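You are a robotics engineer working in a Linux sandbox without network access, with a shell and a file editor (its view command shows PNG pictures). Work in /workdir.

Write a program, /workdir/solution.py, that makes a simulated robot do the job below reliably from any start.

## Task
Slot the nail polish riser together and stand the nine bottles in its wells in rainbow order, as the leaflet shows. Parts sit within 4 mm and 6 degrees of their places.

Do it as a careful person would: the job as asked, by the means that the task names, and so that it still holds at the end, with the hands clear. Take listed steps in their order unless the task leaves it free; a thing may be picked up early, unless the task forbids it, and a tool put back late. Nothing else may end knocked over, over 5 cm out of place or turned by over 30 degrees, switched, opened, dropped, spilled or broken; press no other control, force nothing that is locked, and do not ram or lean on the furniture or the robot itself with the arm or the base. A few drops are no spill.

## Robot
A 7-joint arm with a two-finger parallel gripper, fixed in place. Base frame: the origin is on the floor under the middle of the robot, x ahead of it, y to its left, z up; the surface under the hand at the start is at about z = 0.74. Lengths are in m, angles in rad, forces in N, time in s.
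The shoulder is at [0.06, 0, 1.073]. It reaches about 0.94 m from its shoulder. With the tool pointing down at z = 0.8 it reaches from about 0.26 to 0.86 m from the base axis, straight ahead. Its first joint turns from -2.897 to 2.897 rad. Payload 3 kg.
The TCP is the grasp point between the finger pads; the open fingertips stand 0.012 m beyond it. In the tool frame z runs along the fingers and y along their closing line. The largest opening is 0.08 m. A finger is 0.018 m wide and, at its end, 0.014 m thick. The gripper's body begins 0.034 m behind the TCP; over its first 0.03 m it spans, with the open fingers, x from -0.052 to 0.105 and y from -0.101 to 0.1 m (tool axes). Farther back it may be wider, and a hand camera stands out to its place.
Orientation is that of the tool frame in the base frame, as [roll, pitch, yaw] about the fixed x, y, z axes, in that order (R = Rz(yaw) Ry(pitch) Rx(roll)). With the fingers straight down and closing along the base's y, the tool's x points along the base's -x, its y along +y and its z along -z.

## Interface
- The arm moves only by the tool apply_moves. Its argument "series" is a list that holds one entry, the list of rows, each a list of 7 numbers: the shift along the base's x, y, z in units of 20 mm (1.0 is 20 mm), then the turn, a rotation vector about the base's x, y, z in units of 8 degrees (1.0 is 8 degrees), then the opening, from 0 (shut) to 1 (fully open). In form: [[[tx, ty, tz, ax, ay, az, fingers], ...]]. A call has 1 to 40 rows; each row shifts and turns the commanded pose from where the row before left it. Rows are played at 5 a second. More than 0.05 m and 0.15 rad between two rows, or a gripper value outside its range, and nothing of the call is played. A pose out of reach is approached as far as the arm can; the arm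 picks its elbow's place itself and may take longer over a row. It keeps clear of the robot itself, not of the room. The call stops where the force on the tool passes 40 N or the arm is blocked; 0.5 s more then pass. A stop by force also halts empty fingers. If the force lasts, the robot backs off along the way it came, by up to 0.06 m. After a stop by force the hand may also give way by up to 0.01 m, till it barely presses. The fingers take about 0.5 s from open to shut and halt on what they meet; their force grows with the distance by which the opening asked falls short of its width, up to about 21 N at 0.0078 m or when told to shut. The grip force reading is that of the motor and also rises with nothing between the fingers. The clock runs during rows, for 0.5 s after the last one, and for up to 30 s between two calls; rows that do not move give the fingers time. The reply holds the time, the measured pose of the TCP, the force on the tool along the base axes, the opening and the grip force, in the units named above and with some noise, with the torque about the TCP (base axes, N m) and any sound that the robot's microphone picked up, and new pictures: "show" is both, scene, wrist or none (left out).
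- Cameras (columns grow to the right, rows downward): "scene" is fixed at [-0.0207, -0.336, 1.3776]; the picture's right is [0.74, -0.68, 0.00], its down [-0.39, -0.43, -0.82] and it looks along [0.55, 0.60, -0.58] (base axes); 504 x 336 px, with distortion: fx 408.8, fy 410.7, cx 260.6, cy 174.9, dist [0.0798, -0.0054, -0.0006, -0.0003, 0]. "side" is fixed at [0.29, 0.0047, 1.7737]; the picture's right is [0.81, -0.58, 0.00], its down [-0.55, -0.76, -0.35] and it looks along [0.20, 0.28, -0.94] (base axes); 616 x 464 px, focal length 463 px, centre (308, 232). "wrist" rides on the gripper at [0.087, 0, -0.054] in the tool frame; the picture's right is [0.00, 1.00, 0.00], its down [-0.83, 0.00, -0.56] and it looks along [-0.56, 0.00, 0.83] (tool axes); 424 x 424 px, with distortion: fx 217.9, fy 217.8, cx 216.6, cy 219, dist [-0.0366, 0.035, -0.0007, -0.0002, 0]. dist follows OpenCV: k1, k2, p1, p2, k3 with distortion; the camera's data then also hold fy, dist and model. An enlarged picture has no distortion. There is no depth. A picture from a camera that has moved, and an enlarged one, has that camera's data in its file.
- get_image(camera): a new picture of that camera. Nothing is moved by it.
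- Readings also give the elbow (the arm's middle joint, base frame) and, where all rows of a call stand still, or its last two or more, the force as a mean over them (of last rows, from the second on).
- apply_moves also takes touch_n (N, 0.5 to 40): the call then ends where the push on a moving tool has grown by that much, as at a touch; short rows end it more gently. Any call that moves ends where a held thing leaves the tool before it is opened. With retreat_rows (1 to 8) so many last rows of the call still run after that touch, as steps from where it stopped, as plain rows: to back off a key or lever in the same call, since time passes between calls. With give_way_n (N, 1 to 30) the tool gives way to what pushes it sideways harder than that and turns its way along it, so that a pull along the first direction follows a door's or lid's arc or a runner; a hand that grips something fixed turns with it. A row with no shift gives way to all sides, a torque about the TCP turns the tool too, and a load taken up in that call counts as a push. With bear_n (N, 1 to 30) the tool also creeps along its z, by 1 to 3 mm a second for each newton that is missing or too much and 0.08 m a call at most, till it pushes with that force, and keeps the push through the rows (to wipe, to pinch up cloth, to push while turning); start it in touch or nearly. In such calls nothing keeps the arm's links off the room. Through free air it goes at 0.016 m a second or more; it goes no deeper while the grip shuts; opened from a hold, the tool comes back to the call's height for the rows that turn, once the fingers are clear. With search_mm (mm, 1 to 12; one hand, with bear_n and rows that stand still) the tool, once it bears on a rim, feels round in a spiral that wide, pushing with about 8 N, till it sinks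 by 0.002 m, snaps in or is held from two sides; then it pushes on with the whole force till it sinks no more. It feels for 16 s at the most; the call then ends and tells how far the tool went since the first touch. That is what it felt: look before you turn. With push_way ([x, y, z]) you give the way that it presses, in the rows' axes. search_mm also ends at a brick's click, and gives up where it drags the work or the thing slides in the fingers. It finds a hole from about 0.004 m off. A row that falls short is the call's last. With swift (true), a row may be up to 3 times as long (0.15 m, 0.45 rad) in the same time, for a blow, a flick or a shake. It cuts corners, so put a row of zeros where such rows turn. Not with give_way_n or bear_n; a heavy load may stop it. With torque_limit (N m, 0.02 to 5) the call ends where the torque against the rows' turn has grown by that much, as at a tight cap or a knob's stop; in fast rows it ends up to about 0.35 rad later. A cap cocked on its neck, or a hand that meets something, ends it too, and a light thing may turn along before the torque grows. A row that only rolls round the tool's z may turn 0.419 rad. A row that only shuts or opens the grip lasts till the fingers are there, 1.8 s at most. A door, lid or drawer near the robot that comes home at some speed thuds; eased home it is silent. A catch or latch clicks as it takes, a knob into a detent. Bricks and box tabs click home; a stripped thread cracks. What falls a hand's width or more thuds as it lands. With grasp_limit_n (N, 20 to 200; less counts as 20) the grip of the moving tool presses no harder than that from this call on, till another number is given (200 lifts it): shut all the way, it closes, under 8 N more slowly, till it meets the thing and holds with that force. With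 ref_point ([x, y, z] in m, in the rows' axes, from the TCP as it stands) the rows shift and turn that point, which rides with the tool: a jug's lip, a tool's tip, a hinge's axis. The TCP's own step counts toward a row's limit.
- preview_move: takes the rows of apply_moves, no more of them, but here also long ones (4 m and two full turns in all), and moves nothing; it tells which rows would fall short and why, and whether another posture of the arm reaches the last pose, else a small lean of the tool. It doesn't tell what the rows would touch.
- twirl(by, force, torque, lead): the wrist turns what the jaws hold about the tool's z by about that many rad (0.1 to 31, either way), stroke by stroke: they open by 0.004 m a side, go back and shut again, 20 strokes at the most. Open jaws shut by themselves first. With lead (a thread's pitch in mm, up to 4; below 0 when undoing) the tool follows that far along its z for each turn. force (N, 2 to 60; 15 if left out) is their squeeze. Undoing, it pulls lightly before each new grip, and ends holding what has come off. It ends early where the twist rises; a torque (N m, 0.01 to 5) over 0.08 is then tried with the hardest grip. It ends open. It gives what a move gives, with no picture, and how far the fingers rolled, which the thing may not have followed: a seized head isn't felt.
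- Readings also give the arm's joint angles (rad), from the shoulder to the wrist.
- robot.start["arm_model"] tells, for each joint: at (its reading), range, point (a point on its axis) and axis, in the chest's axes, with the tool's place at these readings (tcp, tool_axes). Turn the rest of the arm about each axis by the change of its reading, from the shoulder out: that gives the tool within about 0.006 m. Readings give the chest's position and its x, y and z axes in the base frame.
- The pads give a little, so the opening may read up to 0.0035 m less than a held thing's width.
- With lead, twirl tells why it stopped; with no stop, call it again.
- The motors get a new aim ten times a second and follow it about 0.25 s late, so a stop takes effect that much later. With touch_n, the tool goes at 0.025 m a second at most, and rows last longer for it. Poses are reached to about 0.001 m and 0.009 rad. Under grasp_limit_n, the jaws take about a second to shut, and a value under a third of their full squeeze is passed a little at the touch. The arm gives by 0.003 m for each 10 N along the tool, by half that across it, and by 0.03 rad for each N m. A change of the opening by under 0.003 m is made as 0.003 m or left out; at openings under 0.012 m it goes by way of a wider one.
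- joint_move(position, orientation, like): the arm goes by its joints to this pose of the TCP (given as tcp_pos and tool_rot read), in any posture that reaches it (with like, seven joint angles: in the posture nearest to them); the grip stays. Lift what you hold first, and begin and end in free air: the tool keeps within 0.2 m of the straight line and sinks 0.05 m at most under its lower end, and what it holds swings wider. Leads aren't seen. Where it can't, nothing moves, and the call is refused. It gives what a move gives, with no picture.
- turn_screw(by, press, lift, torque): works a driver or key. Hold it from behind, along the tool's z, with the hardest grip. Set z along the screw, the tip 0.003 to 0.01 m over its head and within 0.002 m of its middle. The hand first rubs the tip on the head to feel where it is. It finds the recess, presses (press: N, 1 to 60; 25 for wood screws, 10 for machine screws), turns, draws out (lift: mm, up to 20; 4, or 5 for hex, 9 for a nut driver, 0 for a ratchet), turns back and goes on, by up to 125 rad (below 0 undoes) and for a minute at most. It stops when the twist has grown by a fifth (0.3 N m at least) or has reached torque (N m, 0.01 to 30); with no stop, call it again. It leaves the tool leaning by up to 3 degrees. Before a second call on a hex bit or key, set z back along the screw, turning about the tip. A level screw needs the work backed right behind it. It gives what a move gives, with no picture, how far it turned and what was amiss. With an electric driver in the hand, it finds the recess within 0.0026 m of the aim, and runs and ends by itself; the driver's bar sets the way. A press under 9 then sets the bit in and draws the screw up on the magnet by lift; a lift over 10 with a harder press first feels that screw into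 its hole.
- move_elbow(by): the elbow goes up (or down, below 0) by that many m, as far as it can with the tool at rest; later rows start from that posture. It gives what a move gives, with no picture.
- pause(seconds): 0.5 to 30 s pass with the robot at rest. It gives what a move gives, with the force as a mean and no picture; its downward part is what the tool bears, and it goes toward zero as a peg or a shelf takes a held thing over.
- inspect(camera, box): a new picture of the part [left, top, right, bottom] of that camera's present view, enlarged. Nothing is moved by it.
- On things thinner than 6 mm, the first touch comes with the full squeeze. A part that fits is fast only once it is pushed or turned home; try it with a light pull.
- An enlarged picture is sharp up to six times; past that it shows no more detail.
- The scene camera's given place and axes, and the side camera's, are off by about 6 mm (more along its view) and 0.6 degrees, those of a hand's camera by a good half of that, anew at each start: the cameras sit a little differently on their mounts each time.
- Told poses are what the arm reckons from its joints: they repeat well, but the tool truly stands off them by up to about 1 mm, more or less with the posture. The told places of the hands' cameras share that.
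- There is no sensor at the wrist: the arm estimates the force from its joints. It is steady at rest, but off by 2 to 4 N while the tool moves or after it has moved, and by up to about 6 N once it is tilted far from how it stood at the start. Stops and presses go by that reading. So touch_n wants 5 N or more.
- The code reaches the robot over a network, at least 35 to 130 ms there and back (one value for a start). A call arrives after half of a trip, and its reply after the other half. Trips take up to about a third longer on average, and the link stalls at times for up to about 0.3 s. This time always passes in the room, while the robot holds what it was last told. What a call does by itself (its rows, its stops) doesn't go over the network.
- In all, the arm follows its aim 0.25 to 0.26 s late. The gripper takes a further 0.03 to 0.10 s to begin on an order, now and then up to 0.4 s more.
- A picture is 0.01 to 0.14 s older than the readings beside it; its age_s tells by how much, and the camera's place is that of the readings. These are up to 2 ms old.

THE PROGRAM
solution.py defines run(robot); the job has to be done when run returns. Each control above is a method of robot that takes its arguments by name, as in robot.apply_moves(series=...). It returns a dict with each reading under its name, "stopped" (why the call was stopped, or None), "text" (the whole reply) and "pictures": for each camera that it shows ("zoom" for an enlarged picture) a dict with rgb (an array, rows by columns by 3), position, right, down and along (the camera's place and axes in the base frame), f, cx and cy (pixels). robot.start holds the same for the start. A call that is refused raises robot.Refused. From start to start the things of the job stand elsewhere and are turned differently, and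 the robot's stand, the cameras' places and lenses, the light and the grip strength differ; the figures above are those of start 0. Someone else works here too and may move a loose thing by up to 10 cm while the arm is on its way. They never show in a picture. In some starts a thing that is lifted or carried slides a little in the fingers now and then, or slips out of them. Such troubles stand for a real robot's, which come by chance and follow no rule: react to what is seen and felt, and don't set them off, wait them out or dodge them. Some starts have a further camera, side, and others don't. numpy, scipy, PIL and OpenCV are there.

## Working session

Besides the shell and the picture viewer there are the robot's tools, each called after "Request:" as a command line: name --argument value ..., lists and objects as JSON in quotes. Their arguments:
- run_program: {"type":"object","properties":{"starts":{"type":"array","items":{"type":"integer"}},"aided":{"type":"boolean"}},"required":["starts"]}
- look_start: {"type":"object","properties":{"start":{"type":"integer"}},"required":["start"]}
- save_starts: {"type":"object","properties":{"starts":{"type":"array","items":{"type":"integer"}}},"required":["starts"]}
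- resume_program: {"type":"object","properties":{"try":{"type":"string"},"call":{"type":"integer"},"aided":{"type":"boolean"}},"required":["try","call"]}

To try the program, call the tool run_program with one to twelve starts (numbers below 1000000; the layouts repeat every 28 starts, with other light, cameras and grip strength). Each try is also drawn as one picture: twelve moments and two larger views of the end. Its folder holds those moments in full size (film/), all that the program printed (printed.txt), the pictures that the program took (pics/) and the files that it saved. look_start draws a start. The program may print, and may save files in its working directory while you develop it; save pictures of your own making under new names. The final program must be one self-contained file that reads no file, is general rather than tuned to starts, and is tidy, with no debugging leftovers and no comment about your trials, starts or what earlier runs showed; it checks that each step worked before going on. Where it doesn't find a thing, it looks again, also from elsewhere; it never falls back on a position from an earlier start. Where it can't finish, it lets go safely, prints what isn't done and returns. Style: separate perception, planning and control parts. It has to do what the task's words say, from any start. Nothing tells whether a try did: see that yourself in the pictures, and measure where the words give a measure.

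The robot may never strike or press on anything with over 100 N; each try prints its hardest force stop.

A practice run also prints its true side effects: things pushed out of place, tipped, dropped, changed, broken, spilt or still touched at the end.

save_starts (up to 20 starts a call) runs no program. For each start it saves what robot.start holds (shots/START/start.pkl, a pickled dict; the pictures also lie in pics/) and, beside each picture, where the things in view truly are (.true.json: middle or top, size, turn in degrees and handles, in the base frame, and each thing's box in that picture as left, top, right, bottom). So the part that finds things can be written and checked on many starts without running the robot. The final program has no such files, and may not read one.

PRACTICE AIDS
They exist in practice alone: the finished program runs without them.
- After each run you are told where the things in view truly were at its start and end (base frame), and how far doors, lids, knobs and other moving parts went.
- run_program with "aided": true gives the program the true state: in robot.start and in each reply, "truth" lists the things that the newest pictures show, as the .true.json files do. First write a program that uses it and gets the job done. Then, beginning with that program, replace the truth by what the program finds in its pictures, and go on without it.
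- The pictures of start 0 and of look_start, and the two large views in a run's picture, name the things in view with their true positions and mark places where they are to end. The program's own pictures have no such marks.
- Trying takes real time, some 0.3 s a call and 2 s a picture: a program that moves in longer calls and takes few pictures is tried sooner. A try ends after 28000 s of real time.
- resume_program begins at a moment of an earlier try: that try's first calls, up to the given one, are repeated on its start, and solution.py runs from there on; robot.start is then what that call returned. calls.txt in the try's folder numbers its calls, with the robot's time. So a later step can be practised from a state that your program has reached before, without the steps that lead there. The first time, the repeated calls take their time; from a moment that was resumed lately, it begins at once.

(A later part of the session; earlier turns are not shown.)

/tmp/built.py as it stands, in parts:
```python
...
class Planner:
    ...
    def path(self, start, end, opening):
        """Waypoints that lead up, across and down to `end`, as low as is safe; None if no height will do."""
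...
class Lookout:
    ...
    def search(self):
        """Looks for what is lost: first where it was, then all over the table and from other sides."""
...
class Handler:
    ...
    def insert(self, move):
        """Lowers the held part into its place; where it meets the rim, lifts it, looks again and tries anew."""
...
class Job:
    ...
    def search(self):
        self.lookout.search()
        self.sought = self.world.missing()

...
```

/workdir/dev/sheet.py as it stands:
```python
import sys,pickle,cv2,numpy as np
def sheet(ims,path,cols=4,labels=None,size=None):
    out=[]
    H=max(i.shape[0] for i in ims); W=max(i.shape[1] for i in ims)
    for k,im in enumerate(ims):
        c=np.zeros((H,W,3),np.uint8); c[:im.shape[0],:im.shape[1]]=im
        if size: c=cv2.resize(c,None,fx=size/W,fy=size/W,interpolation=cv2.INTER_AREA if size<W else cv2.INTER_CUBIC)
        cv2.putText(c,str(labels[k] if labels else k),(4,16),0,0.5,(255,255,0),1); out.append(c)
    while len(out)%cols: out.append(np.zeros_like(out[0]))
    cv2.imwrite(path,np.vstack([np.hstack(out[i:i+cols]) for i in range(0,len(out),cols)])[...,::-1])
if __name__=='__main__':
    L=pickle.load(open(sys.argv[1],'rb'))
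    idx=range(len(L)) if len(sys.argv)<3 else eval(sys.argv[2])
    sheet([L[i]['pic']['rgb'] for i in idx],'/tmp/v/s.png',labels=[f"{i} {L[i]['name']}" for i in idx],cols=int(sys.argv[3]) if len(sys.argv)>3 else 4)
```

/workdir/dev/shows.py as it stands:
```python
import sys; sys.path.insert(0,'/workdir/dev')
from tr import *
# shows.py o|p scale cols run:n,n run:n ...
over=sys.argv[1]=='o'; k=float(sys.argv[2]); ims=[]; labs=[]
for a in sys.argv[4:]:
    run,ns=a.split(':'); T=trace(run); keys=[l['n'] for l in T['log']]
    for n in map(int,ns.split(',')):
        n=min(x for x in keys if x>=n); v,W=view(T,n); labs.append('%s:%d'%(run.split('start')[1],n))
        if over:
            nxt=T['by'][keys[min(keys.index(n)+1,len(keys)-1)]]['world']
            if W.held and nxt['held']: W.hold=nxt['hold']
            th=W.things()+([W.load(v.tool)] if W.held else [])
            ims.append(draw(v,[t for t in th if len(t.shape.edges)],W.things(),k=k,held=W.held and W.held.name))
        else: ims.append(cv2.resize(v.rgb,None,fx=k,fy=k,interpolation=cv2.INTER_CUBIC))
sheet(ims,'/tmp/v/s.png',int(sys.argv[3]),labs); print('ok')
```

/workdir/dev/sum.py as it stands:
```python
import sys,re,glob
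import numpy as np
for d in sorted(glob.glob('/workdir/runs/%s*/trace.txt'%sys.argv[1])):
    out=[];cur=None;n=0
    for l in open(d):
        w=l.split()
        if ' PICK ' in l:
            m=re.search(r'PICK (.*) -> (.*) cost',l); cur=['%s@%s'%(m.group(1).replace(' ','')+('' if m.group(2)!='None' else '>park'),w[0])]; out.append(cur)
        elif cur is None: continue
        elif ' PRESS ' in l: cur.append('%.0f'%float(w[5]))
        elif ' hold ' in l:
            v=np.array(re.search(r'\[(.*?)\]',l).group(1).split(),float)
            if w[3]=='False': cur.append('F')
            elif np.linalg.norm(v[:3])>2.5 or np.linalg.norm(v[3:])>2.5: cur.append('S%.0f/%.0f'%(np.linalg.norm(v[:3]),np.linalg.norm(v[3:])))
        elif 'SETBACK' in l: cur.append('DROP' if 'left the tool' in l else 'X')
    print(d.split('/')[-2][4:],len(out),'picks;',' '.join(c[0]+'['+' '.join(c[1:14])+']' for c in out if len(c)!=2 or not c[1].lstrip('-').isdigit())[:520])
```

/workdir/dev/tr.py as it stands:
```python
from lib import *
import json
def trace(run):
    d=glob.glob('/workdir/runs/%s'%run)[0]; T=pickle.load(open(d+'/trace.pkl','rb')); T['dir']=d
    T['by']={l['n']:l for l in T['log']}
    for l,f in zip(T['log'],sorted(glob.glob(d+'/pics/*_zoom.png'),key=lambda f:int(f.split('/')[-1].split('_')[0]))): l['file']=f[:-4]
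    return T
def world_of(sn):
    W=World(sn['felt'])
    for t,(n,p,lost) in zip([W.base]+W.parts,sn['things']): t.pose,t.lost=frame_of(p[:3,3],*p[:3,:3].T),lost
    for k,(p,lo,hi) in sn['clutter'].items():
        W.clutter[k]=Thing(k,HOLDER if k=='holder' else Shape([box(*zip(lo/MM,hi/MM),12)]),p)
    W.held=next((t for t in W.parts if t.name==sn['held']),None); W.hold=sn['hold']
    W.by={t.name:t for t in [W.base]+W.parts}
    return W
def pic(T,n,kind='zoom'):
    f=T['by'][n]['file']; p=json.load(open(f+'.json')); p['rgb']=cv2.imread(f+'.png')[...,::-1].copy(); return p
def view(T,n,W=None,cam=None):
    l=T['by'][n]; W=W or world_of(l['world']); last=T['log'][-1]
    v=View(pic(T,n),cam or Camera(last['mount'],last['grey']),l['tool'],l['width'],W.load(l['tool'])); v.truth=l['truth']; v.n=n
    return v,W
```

```bash
cd /workdir && cut -c1-220 runs/018_start10/trace.txt | head -90; cat dev/lib.py
```

```text
  16    33   riser True m 0.96 n 1150 [-1.7  6.5  2.   0.1  0.5  0.3] err [0.3 1.5 0.6] tilt 0.2/0
  16    33 find -> missing []
  20    53   riser True m 0.93 n 983 [ 0.2 -0.   0.2  0.1  0.   0. ] err [0.4 1.3 0.8] tilt 0.3/0
  20    53 find -> missing []
  20    53 surveyed; mount [ 3.5  2.3 -0.4 -0.3  0.  -0.3] real 184s
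  20    53 PICK panel 2 -> left panel cost 0.4 at [ 0.567 -0.22   0.803] tilt 0 pick [0. 0. 0.] put [55. -0. -0.] open 16 real 250s
  22    78   measure panel 2 True m 0.86 n 187 [-0.3 -0.2 -0.7  0.5 -0.  -0.2] err [-0.2  1.6 -0.3] tilt 0.5/0
  24    83   measure panel 2 True m 0.89 n 142 [-0.1 -0.5  0.2 -0.6 -0.  -0. ] err [-0.1  1.7 -0. ] tilt 0.1/0
  26    86 PUT panel 2 -> left panel
  28    90   hold True m 0.93 n 115 [-0.8  0.8  0.3 -0.1  0.4  0.3] err [-0.9  0.8  0.6] tilt 0.2/0
  28    90   riser True m 0.96 n 66 [-0.6 -0.9 -0.1 -0.1 -0.   0. ] err [-0.6  0.9  0.7] tilt 0.2/0
  30    94   hold True m 0.94 n 116 [-0.1  0.2  0.1  0.1  0.1 -0.1] err [-1.3  0.9  0.5] tilt 0.3/0
  30    94   riser True m 0.97 n 47 [ 0.  -0.3 -0.1 -0.  -0.  -0. ] err [-0.7  0.7  0.6] tilt 0.2/0
  33    98   hold True m 0.95 n 116 [ 0.   0.1 -0.  -0.1 -0.1 -0. ] err [-0.9  0.5 -0.4] tilt 0.5/0
  33    98   PRESS 7 height -2.4 [-0.5  0.2 -2.4  0.3  0.1 -0. ]
  36   100   riser False m 0.31 n 289 [ 0.  0.  0.  0. -0.  0.] err [-0.7  0.7  0.6] tilt 0.2/3
  36   100   measure panel 2 False m 0.35 n 187 [-0.  0.  0.  0. -0.  0.] err [ 5.4 -1.7  5. ] tilt 0.2/8
  36   100 SETBACK panel 2 didn't stay where it was put
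  40   108   riser True m 0.67 n 390 [ 0.8  1.   0.1  1.3 -2.7 -0.1] err [0.  1.1 0.7] tilt 3.2/3
  40   108 find -> missing []
  40   108 PICK panel 1 -> left panel cost 0.6 at [ 0.567 -0.268  0.803] tilt 2 pick [-0.  0. -2.] put [55. -2. -3.] open 20 real 489s
  42   142   measure panel 1 True m 0.85 n 187 [-2.3  0.5 -0.2  0.5  1.1  0.1] err [ 0.3  2.  -0.3] tilt 0.7/0
  42   142   measure panel 2 False m 0.11 n 189 [ 0. -0.  0. -0.  0. -0.] err [31.  67.3 21.7] tilt 58.7/0
  42   142 SETBACK panel 2 is no longer where it was
  46   150   riser True m 0.92 n 179 [-0.6  0.6 -0.7  0.5  0.2  0.1] err [-0.1  1.8 -0.1] tilt 3.3/3
  46   150 find -> missing []
  46   150 PICK panel 1 -> left panel cost 0.6 at [ 0.567 -0.268  0.802] tilt 1 pick [-0.  0. -1.] put [55. -2. -3.] open 24 real 637s
  48   184   measure panel 1 True m 0.84 n 187 [-0.8  0.   0.   0.5  0.3  0.1] err [-0.   1.8 -0.6] tilt 0.5/0
  50   188   measure panel 1 True m 0.88 n 143 [-0.1 -0.4  0.4 -0.6  0.1  0.1] err [ 0.1  1.8 -0.2] tilt 0.2/0
  52   191 PUT panel 1 -> left panel
  54   196   hold True m 0.89 n 115 [-0.5  0.7  0.2 -0.1  0.2  0.3] err [-0.8  0.9  0.5] tilt 3.2/3
  54   196   riser True m 0.69 n 88 [ 0.1 -1.1  0.3 -0.  -0.2 -0.1] err [-0.6  0.9  0.2] tilt 3.5/3
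  55   199    stop: stopped in row 7: the force on the tool changed by as much as was asked; the commanded pose now lies on the row's line, as far along as the tool got w 0.008 F [1.9, -0.4, 0.3]
  55   199 SETBACK stopped in row 7: the force on the tool changed by as much as was asked; the commanded pose now lies on the row's line, as far along as the tool got
  55   199 PUT panel 1 -> left panel
  57   201   hold True m 0.90 n 116 [-0.   0.2  0.1  0.   0.1 -0.1] err [-0.7  0.8  0. ] tilt 3.5/3
  57   201   riser True m 0.85 n 69 [-0.3 -0.1  0.1 -0.  -0.  -0.1] err [0.1 1.  0.3] tilt 3.5/3
  58   204    stop: stopped in row 7: the force on the tool changed by as much as was asked; the commanded pose now lies on the row's line, as far along as the tool got w 0.008 F [0.0, -2.8, 2.2]
  58   204 SETBACK stopped in row 7: the force on the tool changed by as much as was asked; the commanded pose now lies on the row's line, as far along as the tool got
  58   204 PUT panel 1 -> left panel
  60   206   hold True m 0.91 n 116 [-0.   0.1  0.1  0.1  0.  -0.1] err [-0.5  0.6  0.4] tilt 3.5/4
  60   206   riser True m 0.85 n 69 [-0.1  0.2 -0.  -0.  -0.  -0.1] err [0.1 1.2 0.3] tilt 3.5/3
  61   209    stop: stopped in row 7: the force on the tool changed by as much as was asked; the commanded pose now lies on the row's line, as far along as the tool got w 0.008 F [1.0, -3.1, 5.4]
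  61   209 SETBACK stopped in row 7: the force on the tool changed by as much as was asked; the commanded pose now lies on the row's line, as far along as the tool got
  61   209 PUT panel 1 -> left panel
  63   211   hold True m 0.90 n 115 [-0.   0.   0.1  0.  -0.   0. ] err [-0.4  0.7  0.5] tilt 3.0/3
  63   211   riser True m 0.96 n 61 [-0.2  0.1  0.1 -0.  -0.   0.1] err [-0.   1.5  0.4] tilt 3.5/3
  64   214    stop: stopped in row 7: the force on the tool changed by as much as was asked; the commanded pose now lies on the row's line, as far along as the tool got w 0.008 F [3.7, -3.6, -0.3]
  64   214 SETBACK stopped in row 7: the force on the tool changed by as much as was asked; the commanded pose now lies on the row's line, as far along as the tool got
  64   214 PUT panel 1 -> left panel
  66   216   hold True m 0.91 n 116 [-0.  -0.   0.1  0.  -0.1  0. ] err [-1.2  1.2  0.3] tilt 2.9/3
  66   216   riser True m 0.95 n 62 [-0.3 -0.   0.1  0.   0.   0. ] err [-0.3  1.7  0.4] tilt 3.5/3
  67   219    stop: stopped in row 7: the force on the tool changed by as much as was asked; the commanded pose now lies on the row's line, as far along as the tool got w 0.008 F [1.2, -1.0, 2.6]
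  67   219 SETBACK stopped in row 7: the force on the tool changed by as much as was asked; the commanded pose now lies on the row's line, as far along as the tool got
  67   219 PUT panel 1 -> left panel
  69   221   hold True m 0.90 n 115 [ 0.   0.   0.   0.  -0.1  0. ] err [-1.2  0.9  0.4] tilt 3.3/3
  69   221   riser True m 0.96 n 63 [-0.6 -0.2 -0.  -0.   0.1 -0.1] err [0.1 0.8 0.4] tilt 3.4/3
  70   224    stop: stopped in row 8: the force on the tool changed by as much as was asked; the commanded pose now lies on the row's line, as far along as the tool got w 0.008 F [3.2, -2.2, 1.1]
  70   224 SETBACK stopped in row 8: the force on the tool changed by as much as was asked; the commanded pose now lies on the row's line, as far along as the tool got
  70   224 PUT panel 1 -> left panel
  72   226   hold True m 0.90 n 115 [-0.   0.   0.1 -0.  -0.   0. ] err [-1.1  1.6  0.3] tilt 2.9/3
  72   226   riser True m 0.96 n 61 [-0.2 -0.2 -0.  -0.   0.1  0. ] err [-0.2  0.8  0.3] tilt 3.3/3
  73   229    stop: stopped in row 7: the force on the tool changed by as much as was asked; the commanded pose now lies on the row's line, as far along as the tool got w 0.008 F [4.1, -1.2, -1.8]
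  73   229 SETBACK stopped in row 7: the force on the tool changed by as much as was asked; the commanded pose now lies on the row's line, as far along as the tool got
  73   229 PUT panel 1 -> left panel
  75   231   hold True m 0.92 n 115 [ 0.1  0.  -0.1  0.  -0.1 -0. ] err [-1.1  1.2 -0. ] tilt 2.7/3
  75   231   riser True m 0.96 n 61 [-0.6 -0.3  0.2  0.  -0.  -0.1] err [-0.9  0.9  0.5] tilt 3.4/3
  76   234    stop: stopped in row 8: the force on the tool changed by as much as was asked; the commanded pose now lies on the row's line, as far along as the tool got w 0.008 F [2.2, -3.3, -0.1]
  76   234 SETBACK stopped in row 8: the force on the tool changed by as much as was asked; the commanded pose now lies on the row's line, as far along as the tool got
  76   234 PUT panel 1 -> left panel
  78   236   hold True m 0.92 n 118 [ 0.   0.   0.1 -0.1 -0.   0. ] err [-0.6  1.2 -0.4] tilt 2.5/2
  78   236   riser True m 0.95 n 61 [-0.4 -0.4 -0.1 -0.1  0.  -0.3] err [-0.4  0.9  0.3] tilt 3.3/3
  79   240    stop: stopped in row 7: the force on the tool changed by as much as was asked; the commanded pose now lies on the row's line, as far along as the tool got w 0.008 F [3.4, -1.4, 0.0]
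  79   240 SETBACK stopped in row 7: the force on the tool changed by as much as was asked; the commanded pose now lies on the row's line, as far along as the tool got
  79   240 PUT panel 1 -> left panel
  81   242   hold True m 0.91 n 119 [ 0.  -0.   0.1  0.  -0.   0. ] err [-0.8  1.   0.6] tilt 2.8/3
  81   242   riser True m 0.96 n 62 [-0.7 -0.   0.1 -0.  -0.  -0.1] err [0.  1.3 0.4] tilt 3.3/3
  82   245    stop: stopped in row 8: the force on the tool changed by as much as was asked; the commanded pose now lies on the row's line, as far along as the tool got w 0.008 F [2.3, -2.2, 1.5]
  82   245 SETBACK stopped in row 8: the force on the tool changed by as much as was asked; the commanded pose now lies on the row's line, as far along as the tool got
  82   245 PUT panel 1 -> left panel
  84   247   hold True m 0.90 n 120 [ 0.  -0.   0.1 -0.  -0.1  0. ] err [-1.1  0.9  0.3] tilt 2.7/3
  84   247   riser True m 0.95 n 62 [-0.5 -1.3 -0.2 -0.1  0.1  0. ] err [-1.1  0.5  0.2] tilt 3.2/3
  85   250    stop: stopped in row 8: the force on the tool changed by as much as was asked; the commanded pose now lies on the row's line, as far along as the tool got w 0.008 F [2.6, -1.6, -0.3]
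  85   250 SETBACK stopped in row 8: the force on the tool changed by as much as was asked; the commanded pose now lies on the row's line, as far along as the tool got
  85   250 PUT panel 1 -> left panel
  87   252   hold True m 0.91 n 120 [ 0.   0.  -0.  -0.  -0.1 -0. ] err [-0.4  0.5  0.2] tilt 3.0/3
  87   252   riser True m 0.91 n 66 [-1.2  1.2  0.  -0.  -0.  -0.1] err [-0.4  1.1  0.2] tilt 3.2/3
  88   255    stop: stopped in row 8: the force on the tool changed by as much as was asked; the commanded pose now lies on the row's line, as far along as the tool got w 0.008 F [2.3, -1.6, 1.0]
  88   255 SETBACK stopped in row 8: the force on the tool changed by as much as was asked; the commanded pose now lies on the row's line, as far along as the tool got
  88   255 PUT panel 1 -> left panel
import sys,glob,pickle,time,types,os
import numpy as np, cv2
np.set_printoptions(precision=2,suppress=True,linewidth=170)
sys.path.insert(0,'/workdir/dev')
from sheet import sheet
_src=''.join(open(f).read() for f in sorted(glob.glob('/workdir/src/*.py')))
open('/tmp/built.py','w').write(_src)
sys.path.insert(0,'/tmp')
import built
from built import *
LOGS={int(p.split('start')[1].split('/')[0]):p for p in sorted(glob.glob('/workdir/runs/0[01][80]_start*/log.pkl'))}
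SH={'riser base':BASE,'stepped side panel':PANEL,'riser shelf':SHELF,'polish bottle':BOTTLE,'panel holder':HOLDER,'beige felt board':FELT}
def load(s):
    D=pickle.load(open(LOGS[s],'rb'))
    D['cam']=Camera()
    D['views']=[View(l['pic'],D['cam'],l['tool'],l['width']) for l in D['log']]
    D['things']=truth_things(D['truth'])
    return D
def truth_things(truth):
    out=[]
    for i,t in enumerate(truth):
        sh=SH.get(t['name'])
        if sh is None: continue
        P=flat_pose(*t['centre'],t['yaw']*DEG)@pose_of((0,0,-t['size'][2]/2))
        th=Thing(t['name'].split()[-1]+str(i),sh,P); th.t=t; out.append(th)
    return out
def draw(view,things,others=(),k=2,held=None,img=None):
    im=cv2.resize(view.rgb,None,fx=k,fy=k,interpolation=cv2.INTER_CUBIC) if img is None else img
    for t in things:
        for o in outlines_of(t,[view],others,held is not None and t.name==held):
            w=o.measure().misses(t.pose,1.0)[1]
            for p,ww in zip(o.pixels,w):
                cv2.circle(im,tuple(np.round(((p+.5)*k-.5)*4).astype(int)),4,(0,255,0) if ww>.5 else (255,0,255),-1,cv2.LINE_AA,2)
    return im
def rel(a,b):
    d=inverse(a)@b; return np.r_[d[:3,3]/MM,turn_of(d)/DEG]
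def world(s):
    D=load(s); w=pickle.load(open('/tmp/worlds.pkl','rb'))[s]; D['cam'].mount,D['cam'].grey=w['cam']; D['felt']=w['felt']
    D['known']=[Thing(n,BOTTLE if n in COLOURS else dict(base=BASE,shel=SHELF,pane=PANEL,hold=HOLDER)[n[:4]],p) for n,p in w['things']]
    return D
def full_world(s):
    D=world(s); W=World(D['felt']); reach=Reach(D['start'])
    K={t.name:t for t in D['known']}
    away=flat_pose(0,0,0,yaw_of(K['base'].pose[:3,3])-np.pi/2)
    W.base.pose,W.base.lost=aligned(BASE,K['base'].pose,away),False
    for p in W.parts:
        n=p.name if p.name in K else p.name[:5]+str(int(p.name[-1])-1)
        p.pose,p.lost=K[n].pose,False
    W.clutter['holder']=K['holder']; W.clutter['cloth']=find_cloth(D['views'][:3],W.felt)
    return D,W,reach
```

```bash
cd /workdir && python dev/shows.py p 1.3 3 018_start10:30,33,36,38,40,54 && python - <<'E'
import sys; sys.path.insert(0,'dev')
from tr import *
T=trace('018_start10')
for n in (30,33,36,38,40,46,54):
    l=T['by'][n]
    print(n,[(t['name'][:12],np.round(t['centre'],4).tolist(),t.get('yaw'),t.get('tilt')) for t in l['truth'] if 'base' in t['name'] or 'panel' in t['name'] and 'holder' not in t['name']])
print(T['log'][-1]['truth'][0])
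E
```

```text
ok
30 [('riser base', [0.491, 0.144, 0.756], 145.0, 0), ('stepped side', [0.406, 0.205, 0.826], -35.0, 0), ('stepped side', [0.567, -0.269, 0.803], -90.0, 0)]
33 [('riser base', [0.491, 0.144, 0.756], 145.0, 3), ('stepped side', [0.405, 0.205, 0.802], -35.0, 0), ('stepped side', [0.567, -0.269, 0.803], -90.0, 0)]
36 [('riser base', [0.491, 0.144, 0.756], 145.0, 3), ('stepped side', [0.399, 0.207, 0.799], -36.0, 8), ('stepped side', [0.567, -0.269, 0.803], -90.0, 0)]
38 [('riser base', [0.491, 0.144, 0.756], 145.0, 3), ('stepped side', [0.399, 0.207, 0.799], -36.0, 8), ('stepped side', [0.567, -0.269, 0.803], -90.0, 0)]
40 [('riser base', [0.491, 0.144, 0.756], 145.0, 3), ('stepped side', [0.399, 0.207, 0.799], -36.0, 8), ('stepped side', [0.567, -0.269, 0.803], -90.0, 0)]
46 [('riser base', [0.491, 0.144, 0.756], 145.0, 3), ('stepped side', [0.399, 0.207, 0.799], -36.0, 8), ('stepped side', [0.567, -0.269, 0.803], -90.0, 0)]
54 [('riser base', [0.491, 0.144, 0.756], 145.0, 3), ('stepped side', [0.399, 0.207, 0.799], -36.0, 8), ('stepped side', [0.403, 0.206, 0.878], -35.0, 3)]
{'name': 'riser base', 'centre': [0.475, 0.152, 0.756], 'size': [0.25, 0.174, 0.016], 'yaw': 143.0, 'tilt': 3, 'foot_top_z': [0.74, 0.771]}
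```

View /tmp/v/s.png

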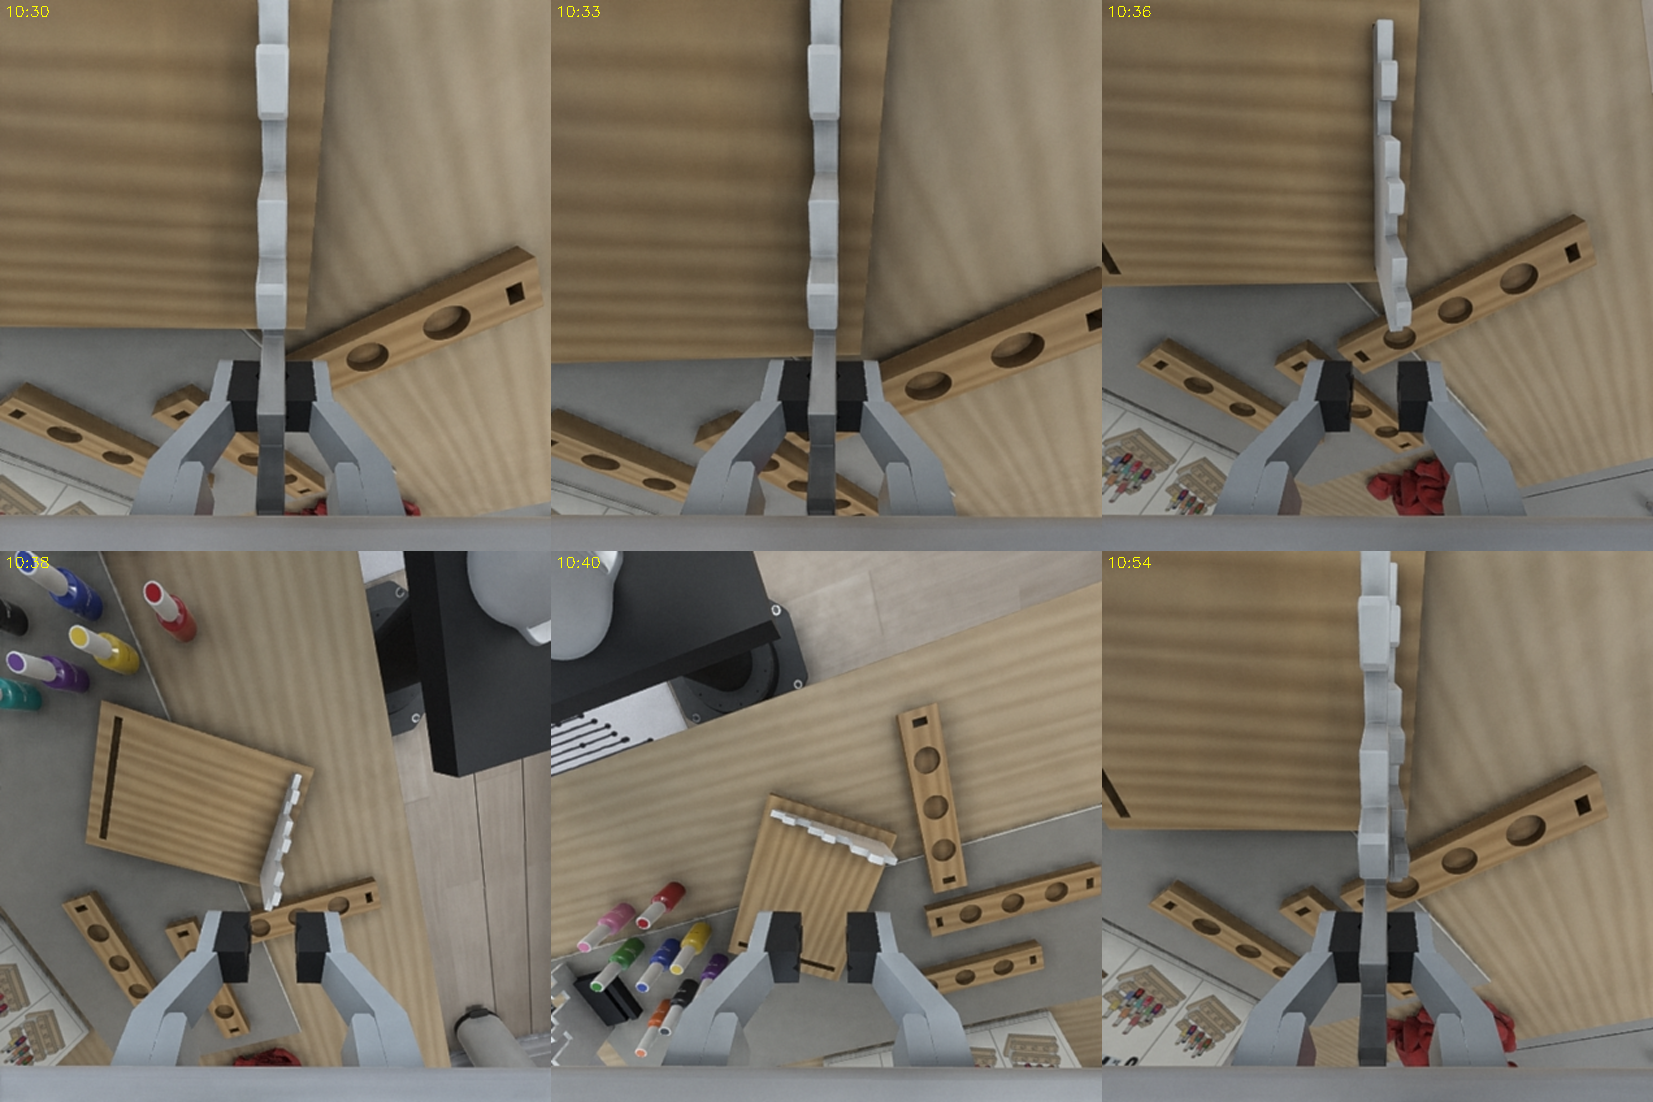

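```bash
cd /workdir && for d in runs/01[5-8]_start*; do [ -f $d/trace.txt ] && grep -H -B4 -A6 "stop: .*left the tool" $d/trace.txt | cut -d/ -f2- | sed 's/trace.txt.//' | cut -c1-170 | grep -v "SETBACK stopped" ; done | head -90
```

```text
015_start1/  65   155   measure shelf 3 True m 0.92 n 196 [-0.3  0.  -0.   0.  -0.  -0. ] err [-1.  -0.4 -1.5] tilt 0.2/0
015_start1/  65   155 PICK shelf 1 -> middle shelf cost 0.5 at [0.637 0.469 0.756] tilt 1 pick [90.  0.  0.] put [178.   0.   0.] open 62 real 581s
015_start1/  67   160   measure shelf 1 True m 0.99 n 201 [-0.6  1.  -1.7 -0.   0.3 -0.1] err [-0.2 -0.8 -1.4] tilt 0.4/0
015_start1/  69   165   measure shelf 1 True m 0.98 n 148 [-0.2 -0.2  0.1  0.1  0.1 -0. ] err [-0.3 -0.6 -1.2] tilt 0.4/0
015_start1/  71   168    stop: stopped in row 3: the held thing left the tool; the commanded pose is now the measured one w 0.0 F [0.6, 0.4, -1.2]
015_start1/  77   181   riser True m 0.72 n 953 [-0.2  0.1  0.5 -0.1  0.2  0.2] err [-1.  -0.5 -1.1] tilt 0.2/0
015_start1/  77   181 find -> missing []
015_start1/  77   181 PICK shelf 1 -> middle shelf cost 0.6 at [0.636 0.469 0.755] tilt 1 pick [90.  0.  1.] put [-2. -0. -0.] open 54 real 651s
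015_start1/  79   190   measure shelf 1 True m 0.99 n 201 [-0.2  0.3 -0.2  0.1  0.2 -0. ] err [-0.5 -0.4 -1.6] tilt 0.5/0
015_start1/  81   195   measure shelf 1 True m 0.97 n 143 [ 0.1  0.3  0.2  0.2  0.1 -0. ] err [-0.2 -0.5 -1.4] tilt 0.4/0
015_start6/ 323   526 PICK red -> red cost 1.5 at [0.38  0.015 0.781] tilt 0 pick [ 2. 22.  0.] put [-75.  22.   0.] open 34 real 2030s
015_start6/ 325   528   measure red True m 0.91 n 135 [-0.  -0.1 -0.2  0.1 -0.1  0. ] err [-1.2 -0.9  1.9] tilt 0.2/0
015_start6/ 327   533   measure red True m 0.89 n 135 [-0.1 -0.1 -0.1 -0.1 -0.3  0. ] err [-1.5 -1.   1.8] tilt 0.4/0
015_start6/ 329   536 PUT red -> red
015_start6/ 330   538    stop: stopped in row 4: the held thing left the tool; the commanded pose is now the measured one w 0.0 F [2.4, -0.1, -2.7]
015_start6/ 335   547   riser False m 0.44 n 311 [ 0.  0.  0. -0.  0.  0.] err [-1.4 -1.7 -2.8] tilt 0.0/0
015_start6/ 335   547 find -> missing []
015_start6/ 335   547 END real 2149s cpu 156s mem 238
018_start0/ 269   448   measure teal True m 0.89 n 137 [ 0.8 -0.3 -0.7 -0.2  0.2  0.1] err [-1.7 -1.   0.6] tilt 0.6/0
018_start0/ 269   448 PICK teal -> teal cost 2.0 at [0.364 0.126 0.78 ] tilt 1 pick [ 4. 21.  0.] put [-82.  22.  -0.] open 34 real 1783s
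018_start0/ 271   451   measure teal True m 0.89 n 139 [-0.2  0.7 -0.5  0.   0.   0. ] err [-1.9 -0.4  0.1] tilt 0.0/0
018_start0/ 273   456   measure teal True m 0.78 n 137 [-0.1  0.  -0.6  0.   0.   0. ] err [-2.  -0.3 -0.5] tilt 0.0/0
018_start0/ 275   459    stop: stopped in row 3: the held thing left the tool; the commanded pose is now the measured one w 0.0 F [1.4, 0.0, 0.0]
018_start0/ 280   470   riser True m 0.63 n 1751 [ 0.1 -1.6  0.1  0.1  0.3  0.1] err [-0.4 -0.9 -1. ] tilt 0.3/0
018_start0/ 280   470   measure shelf 3 False m 0.60 n 179 [ 0.  0.  0. -0.  0. -0.] err [-0.9 -0.7 -1.8] tilt 0.5/0
018_start0/ 280   470 find -> missing ['shelf 3']
018_start0/ 290   515   riser True m 0.60 n 4901 [-0.5 -0.4 -0.2  0.   0.  -0. ] err [-0.9 -1.3 -1.2] tilt 0.2/0
018_start0/ 290   515 find -> missing ['shelf 3']
018_start1/ 151   303   measure yellow True m 0.98 n 113 [ 0.8  0.3  0.3  0.2  0.  -0. ] err [-0.6 -0.5 -1.3] tilt 0.1/0
018_start1/ 151   303 PICK blue -> blue cost 0.3 at [ 0.616 -0.042  0.787] tilt 0 pick [-4. -0. -0.] put [-77.  -0.  -0.] open 34 real 1154s
018_start1/ 153   308   measure blue True m 0.92 n 139 [-0.3 -0.2 -0.2  0.   0.   0. ] err [-1.  -0.6 -0.1] tilt 0.0/0
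018_start1/ 155   313   measure blue True m 0.81 n 139 [-0.2  0.  -0.7  0.   0.   0. ] err [-1.2 -0.5 -0.8] tilt 0.0/0
018_start1/ 157   316    stop: stopped in row 3: the held thing left the tool; the commanded pose is now the measured one w 0.0 F [-0.3, 0.0, -0.6]
018_start1/ 162   327   riser True m 0.80 n 1201 [-0.2  0.4  0.   0.4 -0.   0.2] err [-1.2  0.1 -0.8] tilt 0.3/0
018_start1/ 162   327 find -> missing []
018_start1/ 162   327 PICK blue -> blue cost 0.6 at [ 0.616 -0.043  0.786] tilt 0 pick [-4.  0. -0.] put [-76.  -0.  -0.] open 34 real 1220s
018_start1/ 164   337   measure blue True m 0.93 n 138 [-0.   0.   0.1  0.   0.   0. ] err [-0.8 -0.5 -0.7] tilt 0.0/0
018_start1/ 166   342   measure blue True m 0.81 n 139 [-0.2  0.2 -0.2  0.   0.   0. ] err [-1.  -0.3 -1. ] tilt 0.0/0
018_start18/ 151   277   measure yellow True m 0.95 n 114 [ 0.6  0.4  0.3  0.5  0.2 -0. ] err [-0.9 -0.7 -1. ] tilt 0.1/0
018_start18/ 151   277 PICK orange -> orange cost 0.1 at [ 0.44  -0.45   0.787] tilt 0 pick [-46.   0.  -0.] put [-82.  -0.  -0.] open 34 real 1235s
018_start18/ 153   281   measure orange True m 0.96 n 138 [-0.1  0.2 -0.1  0.   0.   0. ] err [-0.9 -0.5 -0.2] tilt 0.0/0
018_start18/ 155   286   measure orange True m 0.81 n 138 [ 0.2 -0.  -0.4  0.   0.   0. ] err [-0.7 -0.5 -0.5] tilt 0.0/0
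018_start18/ 157   288    stop: stopped in row 3: the held thing left the tool; the commanded pose is now the measured one w 0.0 F [-0.1, -0.2, -1.1]
018_start18/ 162   299   riser True m 0.68 n 655 [-1.5 -0.6  1.3  0.2  0.6  0.4] err [ 0.1 -0.4 -0.5] tilt 0.5/0
018_start18/ 162   299 find -> missing []
018_start18/ 162   299 PICK orange -> orange cost 0.3 at [ 0.44  -0.451  0.786] tilt 0 pick [-46.   0.  -0.] put [-97.   1.   0.] open 34 real 1288s
018_start18/ 164   305   measure orange True m 0.95 n 138 [0.2 0.1 0.5 0.  0.  0. ] err [-0.9 -0.5 -0.3] tilt 0.0/0
018_start18/ 166   310   measure orange True m 0.79 n 138 [ 0.2 -0.2 -0.2  0.   0.   0. ] err [-0.7 -0.6 -0.5] tilt 0.0/0
--
018_start18/ 258   475   measure purple True m 0.94 n 114 [ 0.5  0.2  0.3  0.1 -0.1  0. ] err [-0.3 -0.6 -0.3] tilt 0.3/0
018_start18/ 258   475 PICK pink -> pink cost 0.9 at [ 0.393 -0.333  0.786] tilt 0 pick [-40.   0.   0.] put [8. 0. 0.] open 34 real 1858s
018_start18/ 260   480   measure pink True m 0.95 n 137 [ 0.2 -0.4  0.3  0.   0.   0. ] err [-0.1 -0.9 -0.5] tilt 0.0/0
018_start18/ 262   484   measure pink True m 0.82 n 137 [0.  0.1 0.1 0.  0.  0. ] err [-0.1 -0.8 -0.4] tilt 0.0/0
018_start18/ 264   487    stop: stopped in row 3: the held thing left the tool; the commanded pose is now the measured one w 0.0 F [-1.5, 1.1, -0.4]
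018_start18/ 269   498   riser True m 0.74 n 1368 [ 0.4 -0.1  0.1  0.1 -0.3 -0.3] err [ 0.2 -1.2 -0.6] tilt 0.8/0
018_start18/ 269   498 find -> missing []
018_start18/ 269   498 PICK black -> black cost 0.8 at [ 0.458 -0.372  0.787] tilt 0 pick [-39.  10.  -0.] put [-127.   11.    0.] open 34 real 1918s
018_start18/ 271   503   measure black True m 0.87 n 137 [-0.3  0.6  0.2  0.   0.   0. ] err [-0.2 -1.  -0.2] tilt 0.0/0
018_start18/ 273   508   measure black True m 0.77 n 137 [ 0.3 -0.5 -0.6  0.   0.   0. ] err [ 0.1 -1.5 -0.8] tilt 0.0/0
018_start24/ 155   325 PICK yellow -> yellow cost 1.5 at [0.396 0.001 0.78 ] tilt 0 pick [ 0. 10.  0.] put [ 7.  7. -0.] open 34 real 1230s
018_start24/ 157   330   measure yellow True m 0.95 n 137 [-0.3 -0.2 -0.   0.   0.   0. ] err [-0.1 -0.6  1. ] tilt 0.0/0
018_start24/ 159   335   measure yellow True m 0.83 n 137 [0.1 0.7 0.2 0.  0.  0. ] err [0.  0.1 1.2] tilt 0.0/0
018_start24/ 161   338 PUT yellow -> yellow
018_start24/ 162   339    stop: stopped in row 4: the held thing left the tool; the commanded pose is now the measured one w 0.0 F [0.1, 0.1, -1.1]
018_start24/ 167   349   riser True m 0.73 n 1414 [ 0.5 -0.2 -0.3 -0.2 -0.   0.1] err [ 0.1 -0.   1.1] tilt 2.6/3
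018_start24/ 167   349 find -> missing []
018_start24/ 167   349 PICK purple -> None cost 1.3 at [ 0.429 -0.088  0.781] tilt 1 pick [-12.   0.   0.] put [-90.   0.   0.] open 34 real 1313s
018_start24/ 169   378   measure purple True m 0.86 n 137 [-1.   0.2 -0.   0.   0.   0. ] err [-1.5 -0.5  1.8] tilt 0.0/0
018_start24/ 171   382   measure purple True m 0.76 n 137 [ 0.6  0.2 -0.4  0.   0.   0. ] err [-0.9 -0.4  1.4] tilt 0.0/0
```

```bash
cd /workdir && python dev/sum.py 018; grep -c . runs/018_start1/calls.txt; sed -n 20,60p runs/018_start1/calls.txt | cut -c1-150
```

```text
start0 12 picks; panel1@20[6 S0/4 5 -0] shelf3@75[S11/0 0] shelf2@91[S4/4 0] teal@187[4 5 5 5 14 5 5 14 5 4 14 5 5] teal@269[DROP X X X X X X X X X X X X]
start1 15 picks; panel2@20[S26/1 0] orange@102[2 2 X] blue@151[DROP] green@195[S3/2 2]
start10 3 picks; panel2@20[-2 X] panel1@40[X] panel1@46[X X X X X X X X X X X X X]
start13 14 picks; panel2@20[9 9 0] shelf3@62[14 1] teal@176[F X F X F X F X F X F X S4/2] green@250[S4/2 9 8 8 S3/0 10 F X 1]
start14 15 picks; teal@180[X]
start18 16 picks; shelf1@68[S1/3 14 8 16 15 16 S0/3 9 8 16 1] orange@151[DROP] blue@226[S3/1 2] pink@258[DROP]
start24 19 picks; shelf3@52[X S6/0] yellow@155[DROP] purple>park@167[] yellow@181[2 2] green@231[S3/0 12 12 13 12 13 13 13 12 13 13 X S3/3] green@299[S3/0 12 12 12 12 13 13 13 13 13 13 X S3/3]
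start3 14 picks; 
start4 16 picks; panel1@36[8 0] shelf1@70[S0/4 8 0] red@120[2 3 3 3 2 3 3 3 3 2 S3/2 S3/2 2] teal>park@171[] yellow>park@185[] green@232[F X F X F X F X F X 0] teal@288[F X F X 12 12 12 12 12 12 13 13 S4/1] purple@496[S3/0 0]
start5 14 picks; shelf3@52[S5/0 1]
start6 18 picks; red@132[3 3 3 4 4 4 4 4 13 4 4 4 4] teal@246[12 12 12 12 13 12 13 13 13 13 X S4/3] teal@314[S3/1 12 12 12 12 13 13 13 S5/2 11 12 12 X] green@398[S3/0 12 12 12 13 13 13 13 13 14 14 X S5/1]
start8 15 picks; teal>park@132[]
263
20 55.8 s inspect
21 81.8 s apply_moves
22 81.9 s inspect
23 86.9 s apply_moves
24 87.0 s inspect
25 88.6 s apply_moves
26 90.1 s apply_moves
27 94.5 s apply_moves
28 94.6 s inspect
29 96.8 s apply_moves
30 96.9 s inspect
31 100.5 s apply_moves
32 100.7 s inspect
33 101.9 s apply_moves
34 104.2 s apply_moves
35 104.4 s inspect
36 105.8 s apply_moves
37 107.5 s apply_moves
38 107.6 s inspect
39 111.8 s apply_moves
40 112.0 s inspect
41 116.6 s apply_moves
42 116.7 s inspect
43 118.3 s apply_moves
44 119.6 s apply_moves
45 124.2 s apply_moves
46 124.3 s inspect
47 127.9 s apply_moves
48 128.0 s inspect
49 129.3 s apply_moves
50 131.7 s apply_moves
51 131.8 s inspect
52 133.4 s apply_moves
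53 135.1 s apply_moves
54 135.2 s inspect
55 141.0 s apply_moves
56 141.2 s inspect
57 145.9 s apply_moves
58 146.1 s inspect
59 147.6 s apply_moves
60 148.9 s apply_moves
```

```bash
cd /workdir && python - <<'E'
import glob,re,numpy as np
for d in sorted(glob.glob('runs/01[58]_start*/trace.txt')):
    cur=None;k=0
    for l in open(d):
        if ' PICK ' in l: cur=re.search(r'PICK (.*) ->',l).group(1); k=0; pk=re.search(r'pick (\[.*?\])',l).group(1)
        if ' hold True' in l:
            k+=1
            v=np.array(re.search(r'\[(.*?)\]',l).group(1).split(),float)
            n=int(re.search(r' n (\d+)',l).group(1))
            if (np.linalg.norm(v[:3])>2.5 or np.linalg.norm(v[3:])>2.5) and n>60: print(d.split('/')[1],cur,k,pk,l.strip()[:130])
E
```

```text
015_start0 shelf 1 1 [90.  0.  1.] 66   140   hold True m 0.95 n 134 [ 0.1  0.1  2.5  0.   0.  -0. ] err [-0.3  0.  -1. ] tilt 0.4/0
015_start0 shelf 3 1 [134.   3.  -2.] 81   170   hold True m 0.89 n 134 [-0.1  0.1  2.7  0.   0.1 -0. ] err [-0.7  0.2 -1.3] tilt 0.4/0
015_start2 shelf 2 1 [ 90. -12.   1.] 96   202   hold True m 0.90 n 188 [ 0.1  0.2  0.2 -0.1  2.8 -0. ] err [-0.5  0.3 -0.7] tilt 3.1/3
015_start2 orange 22 [ 2.  0. -0.] 155   274   hold True m 0.80 n 109 [-2.  -0.2  1.6 -0.   0.7 -0. ] err [-1.1  1.  -1.3] tilt 1.2/2
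015_start3 panel 1 1 [93.  0.  0.] 110   201   hold True m 0.49 n 116 [ 3.7 -0.1 -8.6 -0.1 -1.4  0.1] err [-0.2  0.1 -0.3] tilt 1.0/1
015_start5 panel 2 1 [-0.  0. -0.] 28    87   hold True m 0.84 n 140 [-0.  -0.2 22.   0.1 -0.1 -0.2] err [ 0.2 -0.5  0.2] tilt 0.5/0
015_start5 shelf 1 1 [90. -0.  0.] 73   167   hold True m 0.90 n 142 [ 0.3 -0.2  6.  -0.   0.1 -0.1] err [ 0.8 -0.6  1.1] tilt 0.5/0
018_start0 panel 1 4 [ 0. -0.  0.] 35    97   hold True m 0.46 n 137 [-0.1  0.  -0.1 -0.   3.7  0. ] err [ 0.5 -0.6 -2.4] tilt 4.2/4
018_start0 shelf 3 1 [134.   3.  -2.] 83   176   hold True m 0.90 n 169 [-0.2  0.  10.7 -0.  -0.1  0.1] err [-0.7 -0.3 -2.5] tilt 0.6/1
018_start0 shelf 2 1 [ 97. -12.   1.] 99   204   hold True m 0.91 n 183 [ 0.5  0.1  3.7 -0.   4.   0. ] err [ 0.2  0.2 -1.8] tilt 4.2/5
018_start1 panel 2 1 [ 0. -0.  0.] 28    94   hold True m 0.90 n 153 [-2.7 -0.4 25.6  0.3 -0.4 -0.1] err [-0.1 -1.1 -1. ] tilt 0.3/0
018_start1 green 3 [-2. 22. -0.] 208   424   hold True m 0.39 n 76 [ 2.1  0.  -1.7  0.1 -1.5  0. ] err [-1.2  1.1  0.7] tilt 1.5/0
018_start18 shelf 1 1 [38.  0.  1.] 76   173   hold True m 0.92 n 163 [-0.8 -0.8  0.6  0.2  2.7 -0.2] err [-0.1 -0.2 -0.7] tilt 2.5/3
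018_start18 shelf 1 12 [38.  0.  1.] 103   198   hold True m 0.92 n 192 [-0.3 -0.  -0.  -0.   3.   0.1] err [-0.7 -0.7 -0.8] tilt 3.9/4
018_start18 blue 2 [-39.  10.   0.] 236   440   hold True m 0.49 n 117 [ 2.1  0.  -1.5 -0.  -0.8 -0. ] err [0.3 1.  0.4] tilt 1.3/1
018_start24 shelf 3 3 [119.   2.  -1.] 65   157   hold True m 0.96 n 146 [-0.  -0.1  6.1 -0.1  0.1 -0. ] err [-0.8  0.3  1.1] tilt 2.5/2
018_start24 green 22 [-0.  1. -0.] 293   567   hold True m 0.87 n 106 [-3.1 -0.   1.1 -0.2 -3.  -0. ] err [-1.  -0.1  1.6] tilt 2.1/1
018_start24 green 22 [-15.   1.  -0.] 361   644   hold True m 0.85 n 103 [-2.9  0.2  1.2 -0.8 -2.7  0. ] err [-1.6  0.8  1.6] tilt 2.5/2
018_start4 shelf 1 3 [ 91. -12.   1.] 83   176   hold True m 0.87 n 182 [-0.5  0.   0.  -0.2  3.7  0.2] err [ 0.5  0.  -0.5] tilt 3.5/4
018_start4 red 17 [22.  9. -1.] 165   288   hold True m 0.75 n 99 [-2.5 -0.   2.1  0.2  2.   0. ] err [ 0.4 -0.2 -1.6] tilt 2.2/2
018_start4 red 18 [22.  9. -1.] 168   291   hold True m 0.67 n 80 [ 2.4  0.  -1.9 -0.3 -1.9 -0.1] err [0.3 1.7 1.1] tilt 1.5/1
018_start4 purple 1 [12. 22. -0.] 504   861   hold True m 0.77 n 91 [-2.1  0.1  1.8 -0.   0.3 -0. ] err [-0.3  0.6 -1.9] tilt 0.2/0
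018_start5 shelf 3 1 [57. -2. -3.] 60   150   hold True m 0.93 n 139 [ 0.3 -0.2  5.  -0.1 -0.  -0.1] err [ 1.  -0.7  0.8] tilt 0.3/0
018_start6 red 29 [17. 22. -0.] 208   373   hold True m 0.77 n 94 [-6.4  0.   4.7  0.2  2.5  0.1] err [ 0.9 -0.1 -3.9] tilt 2.7/2
018_start6 red 30 [17. 22. -0.] 210   377   hold True m 0.70 n 94 [ 5.3 -0.1 -3.7  0.3 -1.8  0.1] err [-0.5 -0.3  2.4] tilt 1.7/1
018_start6 teal 22 [56.  0.  0.] 308   519   hold True m 0.87 n 108 [-3.3 -0.   1.2  0.1 -3.2 -0. ] err [-0.9 -2.   0.5] tilt 3.3/2
018_start6 teal 22 [56. -0.  0.] 376   605   hold True m 0.88 n 105 [-2.6 -0.1  1.   0.2 -2.8 -0. ] err [-1.1 -1.2  0.8] tilt 2.8/2
018_start6 green 22 [11.  0. -0.] 460   720   hold True m 0.82 n 105 [-4.7 -0.3  2.6  0.9 -0.2 -0. ] err [-0.2 -0.6  0.1] tilt 1.0/1
```

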